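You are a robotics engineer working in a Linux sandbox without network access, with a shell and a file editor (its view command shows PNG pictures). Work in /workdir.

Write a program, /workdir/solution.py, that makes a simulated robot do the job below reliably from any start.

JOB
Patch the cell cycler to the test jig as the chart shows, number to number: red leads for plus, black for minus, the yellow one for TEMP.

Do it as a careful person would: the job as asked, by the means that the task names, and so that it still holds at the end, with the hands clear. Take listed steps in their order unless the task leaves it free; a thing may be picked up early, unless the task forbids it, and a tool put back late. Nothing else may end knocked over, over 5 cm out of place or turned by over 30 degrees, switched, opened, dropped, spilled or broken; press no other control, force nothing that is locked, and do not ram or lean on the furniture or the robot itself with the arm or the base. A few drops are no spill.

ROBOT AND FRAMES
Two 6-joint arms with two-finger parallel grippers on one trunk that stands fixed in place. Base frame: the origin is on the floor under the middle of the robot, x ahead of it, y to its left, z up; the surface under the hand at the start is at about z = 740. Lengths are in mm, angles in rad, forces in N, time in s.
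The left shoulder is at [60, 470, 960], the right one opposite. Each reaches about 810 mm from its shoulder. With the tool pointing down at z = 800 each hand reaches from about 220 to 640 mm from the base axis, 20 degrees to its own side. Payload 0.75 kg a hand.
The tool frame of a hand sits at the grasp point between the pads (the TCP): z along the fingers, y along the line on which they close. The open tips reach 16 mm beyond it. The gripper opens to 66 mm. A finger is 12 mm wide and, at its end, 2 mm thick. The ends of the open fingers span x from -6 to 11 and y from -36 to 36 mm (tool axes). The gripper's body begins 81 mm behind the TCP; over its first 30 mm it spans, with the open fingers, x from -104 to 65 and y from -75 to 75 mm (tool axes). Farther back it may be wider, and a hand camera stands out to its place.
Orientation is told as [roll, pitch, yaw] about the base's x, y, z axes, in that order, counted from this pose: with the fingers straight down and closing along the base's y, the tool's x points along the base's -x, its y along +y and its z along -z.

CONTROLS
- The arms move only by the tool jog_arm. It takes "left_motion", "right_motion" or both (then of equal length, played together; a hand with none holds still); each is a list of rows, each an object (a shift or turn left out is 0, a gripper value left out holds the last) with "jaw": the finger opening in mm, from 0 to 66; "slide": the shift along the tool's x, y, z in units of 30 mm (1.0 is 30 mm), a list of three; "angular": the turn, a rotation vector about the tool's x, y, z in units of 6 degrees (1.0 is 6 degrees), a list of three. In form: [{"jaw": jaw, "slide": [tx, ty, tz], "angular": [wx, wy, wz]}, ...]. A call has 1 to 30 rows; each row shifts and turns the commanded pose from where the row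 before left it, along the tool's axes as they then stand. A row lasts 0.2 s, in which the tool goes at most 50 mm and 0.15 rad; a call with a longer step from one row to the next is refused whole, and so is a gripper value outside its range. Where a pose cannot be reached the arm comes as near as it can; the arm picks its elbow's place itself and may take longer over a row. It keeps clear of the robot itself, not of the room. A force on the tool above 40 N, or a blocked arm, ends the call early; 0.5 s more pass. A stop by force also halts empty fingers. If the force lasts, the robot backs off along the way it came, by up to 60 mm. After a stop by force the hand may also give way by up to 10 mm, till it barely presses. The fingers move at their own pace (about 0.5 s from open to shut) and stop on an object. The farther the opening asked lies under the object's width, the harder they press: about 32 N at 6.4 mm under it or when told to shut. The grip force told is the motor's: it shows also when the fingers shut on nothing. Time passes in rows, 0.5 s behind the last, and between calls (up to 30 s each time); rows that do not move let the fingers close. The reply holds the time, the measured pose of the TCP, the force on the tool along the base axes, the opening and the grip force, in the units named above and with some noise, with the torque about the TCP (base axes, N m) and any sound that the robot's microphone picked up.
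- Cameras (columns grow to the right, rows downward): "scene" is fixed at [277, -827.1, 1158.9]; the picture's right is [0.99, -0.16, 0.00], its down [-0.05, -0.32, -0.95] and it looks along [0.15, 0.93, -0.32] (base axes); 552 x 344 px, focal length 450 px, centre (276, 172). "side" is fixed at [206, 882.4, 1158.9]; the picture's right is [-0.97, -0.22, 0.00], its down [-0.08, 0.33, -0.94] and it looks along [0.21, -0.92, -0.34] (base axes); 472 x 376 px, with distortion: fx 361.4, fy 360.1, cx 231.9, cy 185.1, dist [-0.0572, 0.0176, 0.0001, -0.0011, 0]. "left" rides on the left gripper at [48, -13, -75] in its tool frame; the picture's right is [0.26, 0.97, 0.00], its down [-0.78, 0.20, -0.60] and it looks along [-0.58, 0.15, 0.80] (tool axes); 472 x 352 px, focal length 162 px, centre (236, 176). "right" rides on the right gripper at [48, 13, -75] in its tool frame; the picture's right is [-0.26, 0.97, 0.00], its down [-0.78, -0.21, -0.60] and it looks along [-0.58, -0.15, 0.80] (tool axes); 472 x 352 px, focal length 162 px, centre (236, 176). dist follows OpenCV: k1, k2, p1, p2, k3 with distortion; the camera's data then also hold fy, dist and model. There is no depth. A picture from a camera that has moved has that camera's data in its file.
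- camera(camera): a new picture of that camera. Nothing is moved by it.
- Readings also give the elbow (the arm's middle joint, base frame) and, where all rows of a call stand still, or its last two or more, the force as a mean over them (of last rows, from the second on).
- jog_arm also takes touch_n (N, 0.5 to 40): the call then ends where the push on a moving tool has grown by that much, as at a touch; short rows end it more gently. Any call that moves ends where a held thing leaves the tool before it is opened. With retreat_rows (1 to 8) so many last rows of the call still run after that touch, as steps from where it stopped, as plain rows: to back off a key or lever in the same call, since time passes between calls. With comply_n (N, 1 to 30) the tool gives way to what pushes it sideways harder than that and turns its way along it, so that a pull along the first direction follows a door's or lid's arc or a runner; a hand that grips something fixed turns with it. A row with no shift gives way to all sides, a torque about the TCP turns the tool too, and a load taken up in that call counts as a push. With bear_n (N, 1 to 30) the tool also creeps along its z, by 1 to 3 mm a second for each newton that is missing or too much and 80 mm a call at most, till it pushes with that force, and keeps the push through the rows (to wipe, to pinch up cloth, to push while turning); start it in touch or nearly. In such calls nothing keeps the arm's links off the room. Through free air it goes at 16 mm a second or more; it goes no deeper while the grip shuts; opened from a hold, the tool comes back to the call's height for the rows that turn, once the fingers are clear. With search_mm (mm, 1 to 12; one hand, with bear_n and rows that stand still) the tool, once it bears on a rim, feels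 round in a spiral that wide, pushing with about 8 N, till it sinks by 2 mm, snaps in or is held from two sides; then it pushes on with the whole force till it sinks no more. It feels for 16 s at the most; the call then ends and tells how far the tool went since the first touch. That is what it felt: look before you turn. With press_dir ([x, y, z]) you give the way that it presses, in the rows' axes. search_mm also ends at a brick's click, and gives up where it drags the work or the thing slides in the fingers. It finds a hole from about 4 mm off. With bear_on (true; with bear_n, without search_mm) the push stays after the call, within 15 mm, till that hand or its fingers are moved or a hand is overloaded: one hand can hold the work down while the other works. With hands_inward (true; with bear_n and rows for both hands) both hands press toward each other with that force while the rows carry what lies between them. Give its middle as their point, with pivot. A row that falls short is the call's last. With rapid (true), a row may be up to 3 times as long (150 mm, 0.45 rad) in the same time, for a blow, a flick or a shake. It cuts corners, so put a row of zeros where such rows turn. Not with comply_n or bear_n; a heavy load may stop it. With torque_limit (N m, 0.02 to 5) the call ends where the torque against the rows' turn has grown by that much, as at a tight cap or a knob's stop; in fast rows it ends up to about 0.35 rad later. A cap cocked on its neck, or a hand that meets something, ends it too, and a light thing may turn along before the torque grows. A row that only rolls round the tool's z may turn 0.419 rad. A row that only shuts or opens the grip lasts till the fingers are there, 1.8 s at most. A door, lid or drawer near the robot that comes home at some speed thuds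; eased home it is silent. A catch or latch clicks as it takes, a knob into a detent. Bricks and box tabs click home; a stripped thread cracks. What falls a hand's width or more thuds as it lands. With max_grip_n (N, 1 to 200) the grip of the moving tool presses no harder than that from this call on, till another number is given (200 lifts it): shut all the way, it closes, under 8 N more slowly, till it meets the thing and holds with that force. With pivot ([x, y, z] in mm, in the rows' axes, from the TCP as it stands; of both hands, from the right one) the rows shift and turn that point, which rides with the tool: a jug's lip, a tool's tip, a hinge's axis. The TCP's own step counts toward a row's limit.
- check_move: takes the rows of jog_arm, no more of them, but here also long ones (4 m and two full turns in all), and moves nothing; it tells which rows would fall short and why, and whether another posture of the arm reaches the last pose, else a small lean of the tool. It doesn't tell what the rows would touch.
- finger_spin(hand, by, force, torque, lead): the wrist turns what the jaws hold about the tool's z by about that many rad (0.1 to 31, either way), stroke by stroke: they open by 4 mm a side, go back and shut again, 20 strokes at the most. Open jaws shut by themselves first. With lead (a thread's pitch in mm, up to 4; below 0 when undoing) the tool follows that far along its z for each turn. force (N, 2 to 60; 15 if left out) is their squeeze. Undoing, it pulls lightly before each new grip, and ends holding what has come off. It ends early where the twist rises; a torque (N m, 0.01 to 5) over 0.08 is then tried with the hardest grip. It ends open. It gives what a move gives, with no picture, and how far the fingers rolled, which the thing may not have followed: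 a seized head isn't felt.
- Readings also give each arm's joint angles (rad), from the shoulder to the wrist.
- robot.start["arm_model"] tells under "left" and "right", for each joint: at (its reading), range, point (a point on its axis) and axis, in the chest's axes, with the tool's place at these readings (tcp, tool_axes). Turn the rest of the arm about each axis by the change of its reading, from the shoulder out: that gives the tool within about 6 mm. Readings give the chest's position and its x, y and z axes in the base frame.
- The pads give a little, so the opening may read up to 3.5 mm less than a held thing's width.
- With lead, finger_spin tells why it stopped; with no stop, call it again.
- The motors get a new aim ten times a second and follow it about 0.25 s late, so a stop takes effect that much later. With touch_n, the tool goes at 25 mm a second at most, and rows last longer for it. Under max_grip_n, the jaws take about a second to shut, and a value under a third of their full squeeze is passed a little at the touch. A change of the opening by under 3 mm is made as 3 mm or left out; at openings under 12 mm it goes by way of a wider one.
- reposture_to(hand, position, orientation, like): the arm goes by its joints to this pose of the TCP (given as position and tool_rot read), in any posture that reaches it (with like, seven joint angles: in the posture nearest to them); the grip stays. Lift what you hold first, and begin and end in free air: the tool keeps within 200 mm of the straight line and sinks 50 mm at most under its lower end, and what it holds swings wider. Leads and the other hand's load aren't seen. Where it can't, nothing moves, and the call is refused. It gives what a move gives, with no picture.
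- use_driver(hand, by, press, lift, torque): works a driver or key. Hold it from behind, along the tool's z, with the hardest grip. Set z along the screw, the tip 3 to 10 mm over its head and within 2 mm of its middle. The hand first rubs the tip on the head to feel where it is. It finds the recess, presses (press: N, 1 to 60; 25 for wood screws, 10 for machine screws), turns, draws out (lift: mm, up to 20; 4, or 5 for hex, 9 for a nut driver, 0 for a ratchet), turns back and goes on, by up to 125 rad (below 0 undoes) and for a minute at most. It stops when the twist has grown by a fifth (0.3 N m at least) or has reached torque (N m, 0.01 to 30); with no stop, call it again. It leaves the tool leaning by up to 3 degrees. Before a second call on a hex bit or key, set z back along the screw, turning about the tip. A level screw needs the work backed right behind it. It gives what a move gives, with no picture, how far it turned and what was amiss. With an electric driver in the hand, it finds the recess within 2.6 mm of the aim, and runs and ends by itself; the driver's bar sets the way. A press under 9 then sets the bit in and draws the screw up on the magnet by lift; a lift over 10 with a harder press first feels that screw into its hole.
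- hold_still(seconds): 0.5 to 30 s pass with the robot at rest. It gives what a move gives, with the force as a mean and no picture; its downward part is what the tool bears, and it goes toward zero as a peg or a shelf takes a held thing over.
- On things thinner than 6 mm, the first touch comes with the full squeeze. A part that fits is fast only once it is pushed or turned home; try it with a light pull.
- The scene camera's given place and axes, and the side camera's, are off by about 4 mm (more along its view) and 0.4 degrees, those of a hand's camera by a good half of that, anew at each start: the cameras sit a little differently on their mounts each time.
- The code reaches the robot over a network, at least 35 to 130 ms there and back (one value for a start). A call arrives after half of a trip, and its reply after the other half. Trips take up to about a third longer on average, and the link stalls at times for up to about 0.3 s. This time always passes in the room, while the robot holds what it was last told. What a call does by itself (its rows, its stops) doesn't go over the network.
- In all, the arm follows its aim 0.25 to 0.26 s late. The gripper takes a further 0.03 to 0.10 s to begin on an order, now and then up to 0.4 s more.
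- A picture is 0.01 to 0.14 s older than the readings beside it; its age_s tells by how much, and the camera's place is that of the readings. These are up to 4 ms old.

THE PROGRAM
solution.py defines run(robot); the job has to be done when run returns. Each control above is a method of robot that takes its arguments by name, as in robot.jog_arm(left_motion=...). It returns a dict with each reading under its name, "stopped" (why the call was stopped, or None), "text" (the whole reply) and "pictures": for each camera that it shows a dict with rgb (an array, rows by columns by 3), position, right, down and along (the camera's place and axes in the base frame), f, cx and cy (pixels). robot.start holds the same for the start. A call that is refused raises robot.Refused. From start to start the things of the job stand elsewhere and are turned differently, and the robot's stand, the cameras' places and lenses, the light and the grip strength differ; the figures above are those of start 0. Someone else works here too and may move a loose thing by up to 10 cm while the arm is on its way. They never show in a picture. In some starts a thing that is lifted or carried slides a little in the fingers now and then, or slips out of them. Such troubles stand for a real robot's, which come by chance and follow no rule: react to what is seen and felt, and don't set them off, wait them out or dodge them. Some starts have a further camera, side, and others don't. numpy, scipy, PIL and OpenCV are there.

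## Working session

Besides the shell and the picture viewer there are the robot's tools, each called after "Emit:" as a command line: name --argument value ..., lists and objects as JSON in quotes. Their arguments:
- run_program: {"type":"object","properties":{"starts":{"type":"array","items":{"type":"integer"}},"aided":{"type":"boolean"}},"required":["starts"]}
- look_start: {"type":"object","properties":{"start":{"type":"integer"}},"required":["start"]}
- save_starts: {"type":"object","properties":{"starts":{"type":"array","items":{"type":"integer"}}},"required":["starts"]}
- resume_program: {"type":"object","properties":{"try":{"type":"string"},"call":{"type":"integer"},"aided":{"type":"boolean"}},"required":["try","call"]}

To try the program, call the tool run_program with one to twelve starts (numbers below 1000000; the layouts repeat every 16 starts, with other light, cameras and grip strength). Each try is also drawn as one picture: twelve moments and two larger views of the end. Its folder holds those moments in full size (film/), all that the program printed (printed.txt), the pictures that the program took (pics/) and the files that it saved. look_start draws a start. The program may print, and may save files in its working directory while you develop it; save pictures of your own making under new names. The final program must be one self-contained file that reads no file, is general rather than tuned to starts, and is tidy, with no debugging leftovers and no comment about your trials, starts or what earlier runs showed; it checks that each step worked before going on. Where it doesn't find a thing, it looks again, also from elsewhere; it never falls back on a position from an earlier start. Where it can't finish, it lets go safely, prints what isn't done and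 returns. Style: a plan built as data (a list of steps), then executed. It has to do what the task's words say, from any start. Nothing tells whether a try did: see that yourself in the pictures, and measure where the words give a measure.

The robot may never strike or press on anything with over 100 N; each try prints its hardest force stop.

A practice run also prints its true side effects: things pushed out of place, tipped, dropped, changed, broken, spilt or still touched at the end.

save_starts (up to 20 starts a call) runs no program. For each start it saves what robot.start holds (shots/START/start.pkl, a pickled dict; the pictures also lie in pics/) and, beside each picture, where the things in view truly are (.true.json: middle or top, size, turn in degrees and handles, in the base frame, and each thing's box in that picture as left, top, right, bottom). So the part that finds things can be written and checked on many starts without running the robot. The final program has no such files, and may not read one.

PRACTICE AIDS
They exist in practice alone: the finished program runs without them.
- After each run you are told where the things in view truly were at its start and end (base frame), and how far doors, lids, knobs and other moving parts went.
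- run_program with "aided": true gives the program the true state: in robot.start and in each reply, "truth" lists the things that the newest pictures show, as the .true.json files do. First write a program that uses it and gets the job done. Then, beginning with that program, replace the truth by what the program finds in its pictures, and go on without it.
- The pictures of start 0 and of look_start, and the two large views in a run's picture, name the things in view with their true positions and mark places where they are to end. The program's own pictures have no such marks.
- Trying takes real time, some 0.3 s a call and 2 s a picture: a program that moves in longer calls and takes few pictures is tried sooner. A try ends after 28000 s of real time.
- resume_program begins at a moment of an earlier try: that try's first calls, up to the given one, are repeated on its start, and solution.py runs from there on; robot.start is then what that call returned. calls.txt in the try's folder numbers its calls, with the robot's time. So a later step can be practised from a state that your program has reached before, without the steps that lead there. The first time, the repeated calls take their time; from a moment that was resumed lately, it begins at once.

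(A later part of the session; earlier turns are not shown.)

```bash
cd /workdir && cat src/40_arms.py
```

```text
# ---------------------------------------------------------------- moving the arms

TILT = deg(33)                                               # of a held plug against the tool's x
STIFFNESS = 1000. * np.array([350, 200, 600, 100, 150, 40])  # N mm per rad, for each joint
STILL = np.array([.4, .4, .6, 4, 2, 4]) / 1000               # joint steps too small to be worth taking


class Mishap(Exception):
    """Something did not work; the step goes on from whatever the hands then hold."""


def picking(yaw, tilt=TILT):
    """Tool axes to take a lying plug; the camera is on the pin's side and looks down."""
    return turn(yaw * Z) @ turn(-tilt * Y) @ turn(np.pi * Z) @ TOOL_DOWN


def plugging(yaw):
    """Tool axes to hold a plug pin down; the camera is underneath and looks ahead."""
    return turn(yaw * Z) @ turn((TILT - np.pi / 2) * Y) @ TOOL_DOWN


class Arm:
    """One arm: its readings, the joint angles it aims at, and the plug it holds (tool frame)."""

    def __init__(self, robot, world, hand):
        self.robot, self.world, self.hand = robot, world, hand
        self.chain, self.inward = world.chain[hand], SIDE[hand]
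        self.other = self.plug = self.q = None
        self.firm = self.snapped = False
        self.read(robot.start)
        self.aim = self.q

    def read(self, reply):
        p, angles, joints, self.force, self.torque, self.opening = (
            np.array(reply[f'{self.hand}_{key}'])
            for key in ('position', 'tool_rot', 'joint angles', 'force', 'wrist_torque', 'grip_width'))
        q = self.chain.joints(p, Rotation.from_euler('xyz', angles).as_matrix() @ TOOL_DOWN, np.delete(joints, 2))
        if self.q is not None:
            self.world.loosen(self.hand, abs(q - self.q).max())
        self.q = q
        self.snapped |= 'snap' in reply['text']

    @property
    def pose(self):
        return self.world.tool(self.hand, self.q)

    @property
    def tip(self):
        p, R = self.pose
        return p + R @ self.plug.at(PIN_TIP)

    def look(self, find=False):
        reply = self.robot.camera(camera=self.hand)
        self.snapped |= 'snap' in reply['text']
        picture = reply['pictures'][self.hand]
        view = HandView(picture, self.world.camera(self.hand, self.q),
                        self.world.camera_in_tool(self.hand), self.opening)
        if find:
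            self.world.fit_mount(self.hand, View(picture), self.opening)
            self.world.find_boxes(self.hand, self.q, view)
        view.rims = self.world.track(self.hand, self.q, view)
        return view

    def reaches(self, p, R):
        q = self.world.joints(self.hand, p, R)
        return q[2] > .45 and (q > self.chain.low + .05).all() and (q < self.chain.high - .05).all()

    def lag(self, q):
        """Reading minus aim of each joint, after it rose (row 0) or fell (row 1)."""
        reach = norm((self.chain.pose(q)[0] - self.chain.shoulder)[:2])
        sag = [np.interp(reach, (350, 550, 680), values) for values in ((-1, 2.5, 8), (28, 41, 58))]
        return np.array([[-3, sag[0], -3, -5, -8, -6], [4, sag[1], 15, 7, 6, 7]]) / 1000

    def aims(self, path):
        """Aims that lead the joints along a path in spite of their friction."""
        q, lag, aims = self.q, self.q - self.aim, []
        for goal in path:
            moves = abs(goal - q) > STILL
            q, lag = np.where(moves, goal, q), np.where(moves, np.where(goal > q, *self.lag(goal)), lag)
            aims.append(q - lag)
        return aims

    def line(self, p, R, count):
        p0, R0 = self.pose
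        spin, path = turn_vector(R0.T @ R), [self.q]
        for u in eased(count):
            path.append(self.world.joints(self.hand, p0 + u * (p - p0), R0 @ turn(u * spin), path[-1]))
        return path[1:]

    def rows(self, aims):
        (p, R), rows = self.chain.pose(self.aim), []
        for to, axes in map(self.chain.pose, aims):
            spin = turn_vector(R.T @ axes)
            count = 1 + int(max(norm(to - p) / 48, norm(spin) / .145))
            rows += [{'slide': ((R @ turn(spin * k / count)).T @ (to - p) / count / 30).tolist(),
                      'angular': (spin / count / deg(6)).tolist()} for k in range(count)]
            p, R = to, axes
        return rows

    def note(self, reply, pressing=False):
        """Take in a reply; a lost plug is a mishap, and so is a stop unless the hand was pressing."""
        both = self, self.other
        for arm in both:
            arm.read(reply)
        if reply['stopped'] or 'out of reach' in reply['text']:
            for arm in both:
                arm.relax()
        lost = [arm for arm in both if arm.plug and arm.opening < 1]
        for arm in lost:
            arm.plug = None
        if lost:
            raise Mishap('a plug slipped from the fingers')
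        if reply['stopped'] and not pressing:
            raise Mishap(reply['stopped'])
        return reply

    def relax(self):
        """Set a known aim at which the arm rests where it is, after the robot has changed it."""
        self.aim = self.q
        with suppress(self.robot.Refused):
            self.read(self.reposture(self.q - self.lag(self.q).mean(0)))

    def reposture(self, aim):
        p, R = self.chain.pose(aim)
        reply = self.robot.reposture_to(
            hand=self.hand, position=p.tolist(), like=np.insert(aim, 2, 0).tolist(),
            orientation=Rotation.from_matrix(R @ TOOL_DOWN).as_euler('xyz').tolist())
        self.aim = aim
        return reply

    def travel(self, p, R):
        """Go by the joints, through free air."""
        q = self.world.joints(self.hand, np.asarray(p, float), R)
        if min(q[4], self.q[4]) < .25:
            with suppress(self.robot.Refused):
                return self.note(self.reposture(self.aims([q])[0]))
        steps = eased(3 + int(8 * abs(q - self.q).max() + norm(p - self.pose[0]) / 50))
        return jog({self: self.aims([self.q + u * (q - self.q) for u in steps])})

    def move(self, p, R=None, **options):
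        return move({self: (np.asarray(p, float), self.pose[1] if R is None else R)}, **options)

    def jaw(self, opening):
        if opening:
            self.plug = None
        jog({self: [self.aim]}, opening)

    def bear(self, p, R, force):
        """Go to a pose close by while bearing down with this force."""
        goal = self.world.joints(self.hand, p, R, self.q)
        rising = ramp(goal - self.q, -2 * STILL, 2 * STILL)
        rising[1] = 1
        rose, fell = self.lag(goal)
        aim = goal - fell - rising * (rose - fell) - force * self.chain.jacobian(goal, 10 * Z)[2] / STIFFNESS
        return jog({self: [self.aim + u * (aim - self.aim) for u in (.5, .85, 1)]}, pressing=True)

    def press(self, force):
        """Set the motors' torques so that the fingertips bear straight down with this force."""
        torques = self.chain.jacobian(self.q).T @ np.r_[self.force - force * Z, 1000 * self.torque]
        return jog({self: [self.aim + u * torques / STIFFNESS for u in (.6, 1)]}, pressing=True)

    def wipe(self, shift, side):
        """Slide the pin lightly to one side, the wrist at rest; the sinking shoulder sets the force."""
        J = self.chain.jacobian(self.q, self.plug.at(PIN_TIP))[:3, :3]
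        across = side * unit(J[:, 0])
        rose, fell = self.lag(self.q)
        aim = self.q - fell - np.array([side > 0, 1, 0, .5, .5, .5]) * (rose - fell)
        aim[:3] += np.linalg.solve(J, shift + 3.5 * across) + (1.8 * across - 1.8 * Z) @ J / STIFFNESS[:3]
        return jog({self: [(self.aim + aim) / 2, aim]})


def eased(count):
    u = np.arange(1, count + 1) / count
    return u * u * (3 - 2 * u)


def jog(aims, jaw=None, pressing=False):
    """Play each given arm's aims, all at the same time."""
    rows = {arm.hand + '_motion': arm.rows(path) for arm, path in aims.items()}
    count = max(map(len, rows.values()))
    grip = {} if jaw is None else {'jaw': jaw}
    rows = {key: [{**row, **grip} for row in some + [{}] * (count - len(some))] for key, some in rows.items()}
    for arm, path in aims.items():
        arm.aim = path[-1]
    for first in range(0, count, 30):
        reply = arm.note(arm.robot.jog_arm(**{key: some[first:first + 30] for key, some in rows.items()}),
                         pressing)
    return reply


def move(goals, step=25, jaw=None):
    """Take each given arm along a straight line to its pose."""
    count = 3 + int(max(max(1.5 * norm(p - arm.pose[0]) / step, 11 * norm(turn_vector(arm.pose[1].T @ R)))
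                        for arm, (p, R) in goals.items()))
    return jog({arm: arm.aims(arm.line(p, R, count)) for arm, (p, R) in goals.items()}, jaw)
```

```bash
cd /workdir && cat src/50_job.py
```

```text
# ---------------------------------------------------------------- the job

HELD_AXIS = np.array([np.cos(TILT), 0, np.sin(TILT)])
HELD_DEPTH = np.cross(HELD_AXIS, Y)
HELD_CENTRE = -GRIP * HELD_AXIS + 3 * HELD_DEPTH
HANDOVER = np.array([350., 10., 935.])
LOOKOUTS = [('left', 335, 200), ('right', 335, -110), ('left', 260, 130), ('right', 260, -170)]
PUSHES = [(0, (16, 21)), (0, (21, 25)), (2.5, (18, 23)), (-2.5, (18, 23)), (1, (22, 27)), (-1.5, (22, 27)), (4.5, (18, 23)), (-4.5, (18, 23))]


class Job:
    def __init__(self, robot):
        self.robot, self.world = robot, World(robot.start)
        self.arms = {hand: Arm(robot, self.world, hand) for hand in HANDS}
        left, right = self.arms.values()
        left.other, right.other = right, left
        self.box = dict(zip((left, right), BOXES))
        self.seated = set()

    def park(self, arm):
        arm.travel([330, 40 - 290 * arm.inward, 930], plugging(0))

    def survey(self):
        for arm in self.arms.values():
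            arm.note(arm.reposture(arm.q))
            arm.move([330, -300 * arm.inward, 1000])
        for arm, y in zip(self.arms.values(), (170, -100)):
            s = -arm.inward
            arm.travel([490, y - s * 50, 920], picking(-.2 * s))
            arm.look(True)
            arm.move([470, y + s * 40, 880], picking(.5 * s, TILT - .15))
            arm.look(True)
            arm.move([480, y - s * 110, 880], picking(-.4 * s))
            arm.look(True)
            self.park(arm)

    def free(self, points):
        ok = (points[:, 0] > 190) & (points[:, 1] < 360)
        for box in BOXES:
            p, R = self.world.box(box)
            local = ((points - p) @ R)[:, :2]
            ok &= ~((local > BOX_OUTLINE[box][0]) & (local < BOX_OUTLINE[box][1])).all(1)
        return ok

    def take_lead(self, name):
        colour = COLOUR[name]
        if any(arm.plug for arm in self.arms.values()):
            return
        for hand, x, y in LOOKOUTS:
            arm = self.arms[hand]
            arm.travel([x, y, 880], picking(0))
            arm.jaw(66)
            view = arm.look()
            plugs = view.lying_plugs(colour, TABLE, self.free)
            near = [p for p in plugs if p.centre[1] * arm.inward < 70 and arm.reaches(p.centre, picking(p.yaw))]
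            if near:
                print('  merit', [(round(p.centre[1]), round(self.merit(arm, view, p, plugs), 2)) for p in near])
                return self.pick(arm, max(near, key=lambda p: self.merit(arm, view, p, plugs)))
            self.park(arm)
        raise Mishap(f'no {colour} lead found')

    def merit(self, arm, view, plug, plugs):
        """Taken by its inner plug, a lead later arches away from the sockets instead of sagging onto them."""
        beside = plug.centre - 33 * arm.inward * np.cross(Z, plug.axis)
        inner = any(norm(other.centre - beside) < 20 for other in plugs)
        return float(plug.score + .5 * inner - .001 * abs(plug.centre[1] - 40))

    def pick(self, arm, plug):
        for height, radius in ((55, 25), (15, 8)):
            arm.move(plug.at(GRIP) + (9.4 + height) * Z, picking(plug.yaw), jaw=23)
            found = arm.look().lying_plugs(plug.colour, TABLE, lambda p: norm(p - plug.centre) < radius)
            if not found:
                raise Mishap('the plug is not where it was seen')
            plug = min(found, key=lambda p: norm(p.centre - plug.centre))
        for height in (3, .5, -2, -4.5, -7):
            arm.move(plug.at(GRIP) + (9.4 + height) * Z, picking(plug.yaw))
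            if arm.force[2] > 6:
                break
        print('  down', height, arm.pose[0], arm.force)
        floor = arm.pose[0][2]
        arm.press(-2)
        self.grip(arm, plug)
        print('  rose', arm.pose[0][2] - floor)
        arm.plug.centre += (8.3 - arm.plug.centre @ HELD_DEPTH) * HELD_DEPTH
        p = arm.pose[0]
        arm.move(p + 120 * Z)
        arm.move([380, .5 * p[1] - 60 * arm.inward, 1150], picking(.5 * arm.inward, .8))

    def grip(self, arm, plug):
        held = plug.seen_from(*arm.pose)
        arm.jaw(0)
        if not 8.5 < arm.opening < 13:
            arm.jaw(25)
            raise Mishap('the fingers missed the plug')
        held.centre[1], held.axis = 0, unit(held.axis * [1, 0, 1])
        arm.plug, arm.firm = held, True

    def check_grip(self, arm):
        """Measure how the plug sits in the fingers; a small tilt is mostly noise."""
        view = arm.look()
        view.p, view.R = self.world.camera_in_tool(arm.hand)
        plug = view.measure(view.refine(arm.plug, [4 * arm.plug.axis, 3 * Y], .03 * Y), (1.5, .1))
        tilt = plug.axis @ HELD_DEPTH
        axis = unit(plug.axis - tilt / (1 + (tilt / .08) ** 2) * HELD_DEPTH)
        arm.plug = Plug(plug.colour, plug.at(GRIP) - GRIP * axis, axis, plug.score)
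        if arm.opening < 8.5 or plug.score < .4 or abs(tilt) > .3 or not 5 < plug.centre @ HELD_AXIS < 18:
            arm.firm = False
            raise Mishap('a plug has shifted in the fingers')

    def aloft(self, arm):
        return HANDOVER + [-10, -35 * arm.inward, 330], plugging(.5 * arm.inward)

    def take_other_end(self, name):
        holder = next(arm for arm in self.arms.values() if arm.plug)
        taker = holder.other
        if taker.plug:
            return
        holder.travel(*self.aloft(holder))
        plug = self.find_hanging(taker, COLOUR[name])
        R = self.facing(taker, plug)
        for back, reach in ((25, 8), (0, 6), (0, 4)):
            taker.move(plug.centre - R @ (HELD_CENTRE + back * HELD_DEPTH), R, jaw=44, step=15)
            plug = taker.look().follow(plug, reach)
            if plug.score < SEEN:
                raise Mishap('the hanging plug is not where it was seen')
        self.grip(taker, plug)

    def find_hanging(self, arm, colour):
        for yaw, height in ((.45, 45), (.15, 10), (.5, 70)):
            views, frame = [], turn(yaw * arm.inward * Z)
            for side in (-arm.inward, arm.inward):
                arm.move(HANDOVER + frame @ [-55, 70 * side, height], frame @ plugging(0), jaw=66)
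                views.append(arm.look())
            plug = hanging_plug(views, colour, HANDOVER)
            if plug.score > SEEN:
                return plug
        raise Mishap('the hanging plug is not in sight')

    def facing(self, arm, plug):
        """Tool axes to take a hanging plug however it leans, with the wrist well bent."""
        lean = turn(unit(np.cross(-Z, plug.axis)) * np.arccos(-plug.axis[2]))

        def strain(R):
            q = self.world.joints(arm.hand, plug.centre, R)
            return norm(q - arm.q) + 8 * max(0, .5 - q[4]) + 9 * (not arm.reaches(plug.centre, R))

        return min((lean @ plugging(yaw * arm.inward) for yaw in np.arange(-.4, 1, .1)), key=strain)

    def regrip(self, name):
        for arm in self.arms.values():
            if not arm.firm:
                self.abreast()
                move({arm.other: self.aloft(arm.other),
                      arm: (HANDOVER + [0, -10 * arm.inward, 45], plugging(.4 * arm.inward))})
                arm.jaw(66)
                self.take_other_end(name)

    def abreast(self):
        move({arm: (np.array([400, 40 - 130 * arm.inward, 900]), plugging(.3 * arm.inward))
              for arm in self.arms.values()})

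    def over(self, arm, name, offset):
        socket = self.world.socket(self.box[arm], name)
        x, y, _ = socket - arm.chain.shoulder
        R = plugging(np.arctan2(y, x) - .4 * arm.inward) @ turn(np.clip(np.cross(arm.plug.axis, HELD_AXIS), -.1, .1))
        return socket + offset - R @ arm.plug.at(PIN_TIP), R

    def offset(self, arm, name):
        return arm.tip - self.world.socket(self.box[arm], name)

    def carry(self, name):
        left, right = self.arms.values()
        for a, b in (([-110, 0, 70], [-130, 0, 95]), ([-15, 0, 60], [-15, 0, 85]), ([-15, 0, 15], [-15, 0, 15])):
            move({left: self.over(left, name, a), right: self.over(right, name, b)})
        for arm in left, right:
            self.check_grip(arm)
        move({arm: self.over(arm, name, [-10, 0, 9]) for arm in (left, right)}, step=12)

    def sweep(self, arm, name, span):
        """Wipe the pin to and fro, a little farther ahead each time, until it drops into the hole."""
        ahead = unit(self.over(arm, name, 0)[1] @ HELD_DEPTH * [1, 1, 0])
        arm.move(*self.over(arm, name, 2 * Z - span * ahead), step=10)
        track = [self.offset(arm, name)]
        F = np.array([ahead, np.cross(Z, ahead), Z])
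        for k, far in enumerate(np.arange(-span, span + 2)):
            arm.wipe(far * ahead - track[-1] + min(track[-1][2], 0) * Z, (-1) ** k)
            track.append(self.offset(arm, name))
            level = np.median([at[2] for at in track[2:-1]]) if k > 1 else -.5
            if track[-1][2] < level - .9:
                hole = (np.mean(track[-2:], 0) @ ahead - .5) * ahead
                arm.bear(*self.over(arm, name, hole + (track[-1][2] - 2) * Z), 5)
                self.world.jostle(self.box[arm])
                arm.look()
                if self.offset(arm, name)[2] < level - 3:
                    print('  wipe', arm.hand, *[F @ t for t in track[1:]], '->', F @ self.offset(arm, name), arm.force)
                    return True
        print('  wipe', arm.hand, *[F @ t for t in track[1:]])
        return False

    def enter(self, arm, name):
        for span in (3, 4.5, 6):
            self.check_grip(arm)
            if self.sweep(arm, name, span):
                return
            arm.move(arm.pose[0] + 10 * Z, step=10)
            arm.move(*self.over(arm, name, [-12, 0, 9]), step=10)
            self.world.jostle(self.box[arm])
        arm.firm = False
        raise Mishap(f'the pin did not find {name} of the {self.box[arm]}')

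    def seat(self, arm, name):
        """Push the plug home, from a little farther or nearer each time in case it stands aslant."""
        box = self.box[arm]
        arm.firm = arm.snapped = False
        for shift, forces in PUSHES:
            at = self.offset(arm, name)
            if arm.snapped or not -17 < at[2] < -2 or norm(at[:2]) > 7:
                break
            p, R = self.over(arm, name, at[2] * Z)
            p += (PIN_TIP - GRIP) * (R @ arm.plug.axis) * [1, 1, 0]
            arm.bear(p + shift * R @ HELD_DEPTH, R, 9)
            for force in forces:
                if not arm.snapped:
                    arm.press(force)
            self.world.jostle(box)
            arm.look()
            print('  push', arm.hand, shift, np.array([R @ HELD_DEPTH, R[:, 1], Z]) @ self.offset(arm, name), arm.force, arm.snapped)
        arm.press(2)
        if not arm.snapped:
            raise Mishap(f'the plug did not go home in {name} of the {box}')
        arm.firm = True
        self.seated.add((box, name))

    def plug_in(self, name):
        left, right = self.arms.values()
        for arm in left, right:
            self.enter(arm, name)
        for arm in right, left:
            self.seat(arm, name)

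    def let_go(self, name):
        for arm in self.arms.values():
            arm.plug = None
        jog({arm: [arm.aim] for arm in self.arms.values()}, 26)
        move({arm: (arm.pose[0] - 50 * arm.pose[1][:, 2], arm.pose[1]) for arm in self.arms.values()})
        move({arm: (np.array([330, 40 - 290 * arm.inward, 930]), plugging(0)) for arm in self.arms.values()})

    def pull_out(self, arm, name):
        box = self.box[arm]
        for force in (12, 17, 21, 24, 27, 30) * 2:
            with suppress(Mishap):
                arm.press(-force)
            print('  pull', force, arm.tip - self.world.socket(box, name), arm.force)
            if arm.tip[2] > BOX_TOP[box]:
                return self.seated.discard((box, name))
        raise Mishap('the plug does not come out')

    def recover(self, name):
        for arm in self.arms.values():
            if not arm.plug:
                arm.jaw(26)
                p, R = arm.pose
                arm.move(p - 70 * R[:, 2])
                self.park(arm)
        holders = [arm for arm in self.arms.values() if arm.plug]
        for arm in holders:
            at = arm.tip - self.world.socket(self.box[arm], name)
            if norm(at[:2]) < 10 and at[2] < -2:
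                self.pull_out(arm, name)
        if holders:
            move({arm: (np.maximum(arm.pose[0], [0, -999, 920]), arm.pose[1]) for arm in holders})
        if len(holders) == 2:
            self.abreast()
```

```bash
cd /workdir && cat src/20_world.py
```

```text
# ---------------------------------------------------------------- boxes and calibration

TABLE = 740.
BOXES = ('cycler', 'jig')
BOX_TOP = {'cycler': TABLE + 67.5, 'jig': TABLE + 42.5}
BOX_OUTLINE = {'cycler': ((-51, -142), (109, 98)), 'jig': ((-51, -142), (169, 98))}
SOCKETS = {f'{n}{pole}': (x, 115. - 46 * n) for pole, x in (('+', 21.), ('-', -21.)) for n in (1, 2, 3, 4)}
SOCKETS['TEMP'] = (-1., -115.)
SOCKET_RADIUS = 10.35
COLOUR = {name: {'+': 'red', '-': 'black'}.get(name[-1], 'yellow') for name in SOCKETS}
ALL_SOCKETS = [(box, name) for box in BOXES for name in SOCKETS]
RING = np.array([heading(a) for a in np.arange(32) * np.pi / 16])

# Outline of the finger nearer to the hand's camera, and of the other: tool x, outward from the pad, tool z.
FINGER_EDGES = np.array([[(-22.1, 5.65, -44.14), (-.85, -.16, 15.76), (8.72, .35, 17.33), (16.65, 18.4, -23.08)],
                         [(-22.91, 6.23, -43.65), (-1.05, 0, 15.61), (8.81, .41, 16.31), (15.96, 15.32, -18.74)]])


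def round_spots(rgb):
    """Colour and pixel of every red, yellow or dark elliptic spot."""
    r, g, b = np.moveaxis(rgb, -1, 0)
    value = rgb.max(-1)
    masks = {'red': (r > 1.35 * g) & (r > 1.2 * b) & (r > 60) & (g < 1.5 * b + 10),
             'yellow': (r > 1.3 * b) & (g > 1.2 * b) & (r > .9 * g) & (r > 80) & (r < 1.6 * g),
             'black': value < .62 * cv2.morphologyEx(value, cv2.MORPH_CLOSE, np.ones((31, 31)))}
    spots = []
    for colour, mask in masks.items():
        outlines, tree = cv2.findContours(mask.astype(np.uint8), cv2.RETR_CCOMP, cv2.CHAIN_APPROX_NONE)
        for k, outline in enumerate(outlines):
            if tree[0][k][3] < 0 and len(outline) >= 16:
                centre, axes, _ = cv2.fitEllipse(outline)
                if min(axes) > max(5, .4 * max(axes)) and abs(
                        cv2.contourArea(outline) / (np.pi / 4 * axes[0] * axes[1]) - 1) < .08:
                    spots.append((colour, np.array(centre)))
    return spots


def rising_edges(image, uv, normal, reach):
    """Near each pixel, where the image brightens most along a normal, and whether it clearly does."""
    steps = np.arange(-reach - 1, reach + 1.01, .25)
    values = sample(image, uv[..., None, :] + steps[:, None] * normal[..., None, :])
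    rise, steps = np.nan_to_num(values[..., 6:] - values[..., :-6]), steps[3:-3]
    peak, top = rise.argmax(-1), rise.max(-1)
    weight = np.maximum(rise - .5 * top[..., None], 0) * (abs(steps - steps[peak][..., None]) < 1.6)
    shift = weight @ steps / (weight.sum(-1) + 1e-9)
    return (uv + shift[..., None] * normal,
            np.isfinite(values).all(-1) & (top > 18) & (peak > 1) & (peak < len(steps) - 2))


def socket_edges(view, centres, reach):
    """Points on the sockets' rims: socket, place on the rim, pixel and outward normal."""
    rim = view.pixel(centres[:, None] + SOCKET_RADIUS * RING)
    spoke = rim - view.pixel(centres)[:, None]
    tangent = np.roll(rim, -1, 1) - np.roll(rim, 1, 1)
    normal = unit(tangent[..., ::-1] * [1, -1])
    normal *= np.sign((spoke * normal).sum(-1, keepdims=True))
    uv, valid = rising_edges(view.rgb[..., 2], rim, normal, reach)
    valid &= ((view.depth(centres) > 30) & (norm(spoke).min(1) > 2.2))[:, None]
    return *np.nonzero(valid), uv[valid], normal[valid]


def finger_outline(hand, opening, onward=0.):
    """Tool-frame points along the straight edges of both fingers."""
    spacing = np.linspace(.03, .95, 20), np.linspace(.2, .8, 6), np.linspace(.08, .95, 14)
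    corners = (FINGER_EDGES + opening / 2 * Y) * [[[1, SIDE[hand], 1]], [[1, -SIDE[hand], 1]]]
    return np.concatenate([a + np.c_[u + onward] * (b - a)
                           for line in corners for a, b, u in zip(line, line[1:], spacing)])


class World:
    """Kalman estimate of both boxes' places and of each arm's joint and camera errors."""

    ARM_SPREAD = np.r_[.02, .02, .02, .06, .06, .08,        # joint offsets
                       .002, .003, .003, .008, .008, .01,   # joint play, new after every long move
                       3., 3., 3.,                          # offset of the position reading
                       1.6, 1.6, 2.2, .005, .005, .005]     # camera mount
    BOX_SPREAD = np.array([60., 60., .3])

    def __init__(self, start):
        self.chain = {hand: Chain(hand, start) for hand in HANDS}
        self.mount = {}
        for hand in HANDS:
            tool = Rotation.from_euler('xyz', start[hand + '_tool_rot']).as_matrix() @ TOOL_DOWN
            self.mount[hand] = (np.array([47.65, 12.65 * SIDE[hand], -75.]),
                                turn(turn_vector(tool.T @ View(start['pictures'][hand]).R)))
        self.part = {'cycler': np.arange(3), 'jig': np.arange(3, 6),
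                     'left': np.arange(6, 27), 'right': np.arange(27, 48)}
        self.state = np.zeros(48)
        self.cov = np.diag(np.r_[self.BOX_SPREAD, self.BOX_SPREAD, self.ARM_SPREAD, self.ARM_SPREAD] ** 2)
        self.found = set()

    def tool(self, hand, q, state=None):
        """True pose of the tool at read joint angles."""
        e = (self.state if state is None else state)[self.part[hand]]
        p, R = self.chain[hand].pose(q + e[:6] + e[6:12])
        return p + e[12:15], R

    def joints(self, hand, p, R, near=None):
        """Joint readings at which the tool truly has this pose."""
        e = self.state[self.part[hand]]
        return self.chain[hand].joints(p - e[12:15], R, near) - e[:6] - e[6:12]

    def camera_in_tool(self, hand, state=None):
        e = (self.state if state is None else state)[self.part[hand]]
        return self.mount[hand][0] + e[15:18], turn(e[18:]) @ self.mount[hand][1]

    def camera(self, hand, q, state=None):
        p, R = self.tool(hand, q, state)
        offset, axes = self.camera_in_tool(hand, state)
        return p + R @ offset, R @ axes

    def box(self, box, state=None):
        x, y, yaw = (self.state if state is None else state)[self.part[box]]
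        return np.array([x, y, BOX_TOP[box]]), turn(yaw * Z)

    def socket(self, box, name):
        p, R = self.box(box)
        return p + R[:, :2] @ SOCKETS[name]

    def sockets(self, state=None):
        local = np.array(list(SOCKETS.values()))
        return np.concatenate([p + local @ R[:, :2].T for p, R in (self.box(b, state) for b in BOXES)])

    def loosen(self, hand, travel):
        """The joints' play is known the less the farther they have moved."""
        play = self.part[hand][6:12]
        keep = np.exp(-travel / .25)
        self.state[play] *= keep
        self.cov[play] *= keep
        self.cov[:, play] *= keep
        self.cov[play, play] += (1 - keep ** 2) * self.ARM_SPREAD[6:12] ** 2

    def jostle(self, box):
        """A box that was touched may have shifted a little."""
        self.cov[self.part[box], self.part[box]] += np.array([1.5, 1.5, .012]) ** 2

    def solve(self, hand, misfit, state=None, rounds=4):
        """Robust iterated Kalman step for residuals given in standard deviations."""
        used = np.r_[np.arange(6), self.part[hand]]
        state = (self.state if state is None else state).copy()
        prior = np.linalg.inv(self.cov)
        for _ in range(rounds):
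            r = misfit(state)
            J = np.zeros((len(r), len(state)))
            for k in used:
                nudged = state.copy()
                nudged[k] += 1e-5
                J[:, k] = (misfit(nudged) - r) / 1e-5
            step, information = robust_step(r, J, prior, state - self.state, (20, 8, 4, 2, 1, 1, 1))
            state += step
        return state, np.linalg.inv(information)

    def fit_mount(self, hand, view, opening):
        """Find how the camera sits on the hand from the outline of the open fingers."""
        points, grey = finger_outline(hand, opening), view.rgb.mean(-1)
        view.p, view.R = self.camera_in_tool(hand)
        uv = view.pixel(points).reshape(2, -1, 2)
        normal = unit(view.pixel(finger_outline(hand, opening, .01)) - view.pixel(points))[:, ::-1] * [1, -1]
        normal *= np.sign((normal * (uv - uv.mean(1, keepdims=True)).reshape(-1, 2)).sum(1, keepdims=True))
        shifted = view.pixel(points - np.mgrid[-6:7., -6:7., -7:8.].reshape(3, -1).T[:, None])
        inner, outer = (sample(np.log(grey + 10), shifted + side * normal) for side in (-2, 2))
        uv, state = shifted[np.nan_to_num(np.clip(outer - inner, -.5, .5)).sum(1).argmax()], self.state

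        def outline(s):
            view.p, view.R = self.camera_in_tool(hand, s)
            return view.pixel(points)

        for reach in (4., 2.5):
            found, valid = rising_edges(grey, uv, normal, reach)
            state, cov = self.solve(hand, lambda s: ((outline(s) - found) * normal).sum(1)[valid] / .6, state, 2)
            uv = outline(state)
        if (valid & (abs(((uv - found) * normal).sum(1)) < .6)).mean() > .6:
            self.state, self.cov = state, cov

    def find_boxes(self, hand, q, view):
        """Match the socket pattern to the round spots of a picture; returns the boxes seen."""
        spots = round_spots(view.rgb)
        if len(spots) < 5:
            return []
        uv = np.array([s[1] for s in spots])
        pattern = np.array([complex(*xy) for xy in SOCKETS.values()])
        alike = np.array([[COLOUR[name] == s[0] for s in spots] for name in SOCKETS])
        index, pixels, seen = [], [], []
        for b, box in enumerate(BOXES):
            places = view.on_level(uv, BOX_TOP[box])
            around = np.nan_to_num(sample(view.rgb, view.pixel(places[:, None] + 14 * RING)))
            r, g, bl = np.median(around, axis=1).T
            fits = alike & (view.ray(uv)[:, 2] < -.2) & ((bl > 1.3 * r) == (box == 'jig')) & (g < 1.25 * bl)
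            w = places[:, 0] + 1j * places[:, 1]
            pairs, best = np.argwhere(fits), (0,)
            for i, m in pairs:
                for j, n in pairs[pairs[:, 0] > i]:
                    spin = (w[n] - w[m]) / (pattern[j] - pattern[i])
                    if abs(abs(spin) - 1) < .2 and spin.real > 0:
                        origin = w[m] - spin * pattern[i]
                        gap = np.where(fits, abs((origin + spin * pattern)[:, None] - w), 99)
                        score = np.maximum(0, 1 - (gap.min(1) / 9) ** 2).sum()
                        if score > best[0]:
                            best = (score, origin, spin, gap)
            if best[0] < 4.5:
                continue
            _, origin, spin, gap = best
            hit = np.flatnonzero(gap.min(1) < 9)
            if 8 not in hit and len(set(hit % 4)) < 4:
                continue
            part, place = self.part[box], np.array([origin.real, origin.imag, np.angle(spin)])
            if box not in self.found:
                self.state[part] = place
                self.cov[part], self.cov[:, part] = 0, 0
                self.cov[part, part] = self.BOX_SPREAD ** 2
                self.found.add(box)
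            seen.append(box)
            index += list(9 * b + hit)
            pixels += list(uv[gap.argmin(1)[hit]])

        def misfit(state, spread):
            view.p, view.R = self.camera(hand, q, state)
            return (view.pixel(self.sockets(state)[index]) - pixels).ravel() / spread

        if seen:
            rough, _ = self.solve(hand, lambda s: misfit(s, 6.))
            self.state, self.cov = self.solve(hand, lambda s: misfit(s, 1.5), rough)
            view.p, view.R = self.camera(hand, q)
        return seen

    def best_shift(self, view):
        """The shift of the camera, by up to a centimetre, that lays the sockets best on the picture."""
        centres = self.sockets()
        centres = centres[(view.depth(centres) > 30) & np.isfinite(sample(view.rgb[..., 2], view.pixel(centres)))]
        centres = centres[np.argsort(norm(centres - view.p))[:6]]
        shifts = np.mgrid[-10:11:2., -10:11:2., -8:9:1.].reshape(3, -1).T
        inner, outer = (sample(view.rgb[..., 2], view.pixel(centres[:, None] + radius * RING[::2] - shifts[:, None, None]))
                        for radius in (SOCKET_RADIUS - 2.5, SOCKET_RADIUS + 2.5))
        rise = np.nan_to_num(np.clip((outer - inner) / (outer + 20) * 3, -1, 1)).mean(-1)
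        return shifts[((np.maximum(rise, 0) ** 2).sum(1) - norm(shifts) / 60).argmax()]

    def track(self, hand, q, view):
        """Refine the estimate on the sockets' rims; returns the share of each rim that fits."""
        self.cov[np.arange(6), np.arange(6)] += np.tile([.1, .1, .0005], 2) ** 2
        shown, state, cov = np.zeros(len(ALL_SOCKETS)), self.state, self.cov
        view.p = view.p + self.best_shift(view)
        for reach in (3.5, 2.):
            socket, place, uv, normal = socket_edges(view, self.sockets(state), reach)
            if len(socket) < 25:
                shown[:] = 0
                break

            def misfit(s):
                view.p, view.R = self.camera(hand, q, s)
                rim = self.sockets(s)[socket] + SOCKET_RADIUS * RING[place]
                return ((view.pixel(rim) - uv) * normal).sum(1) / .9

            state, cov = self.solve(hand, misfit, state, rounds=2)
            shown = np.bincount(socket[abs(misfit(state)) < .8], minlength=len(shown)) / len(RING)
        if (shown > .55).sum() >= 2 or shown.max() > .7:
            self.state, self.cov = state, cov
        else:
            shown[:] = 0
        view.p, view.R = self.camera(hand, q)
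        return dict(zip(ALL_SOCKETS, shown))
```

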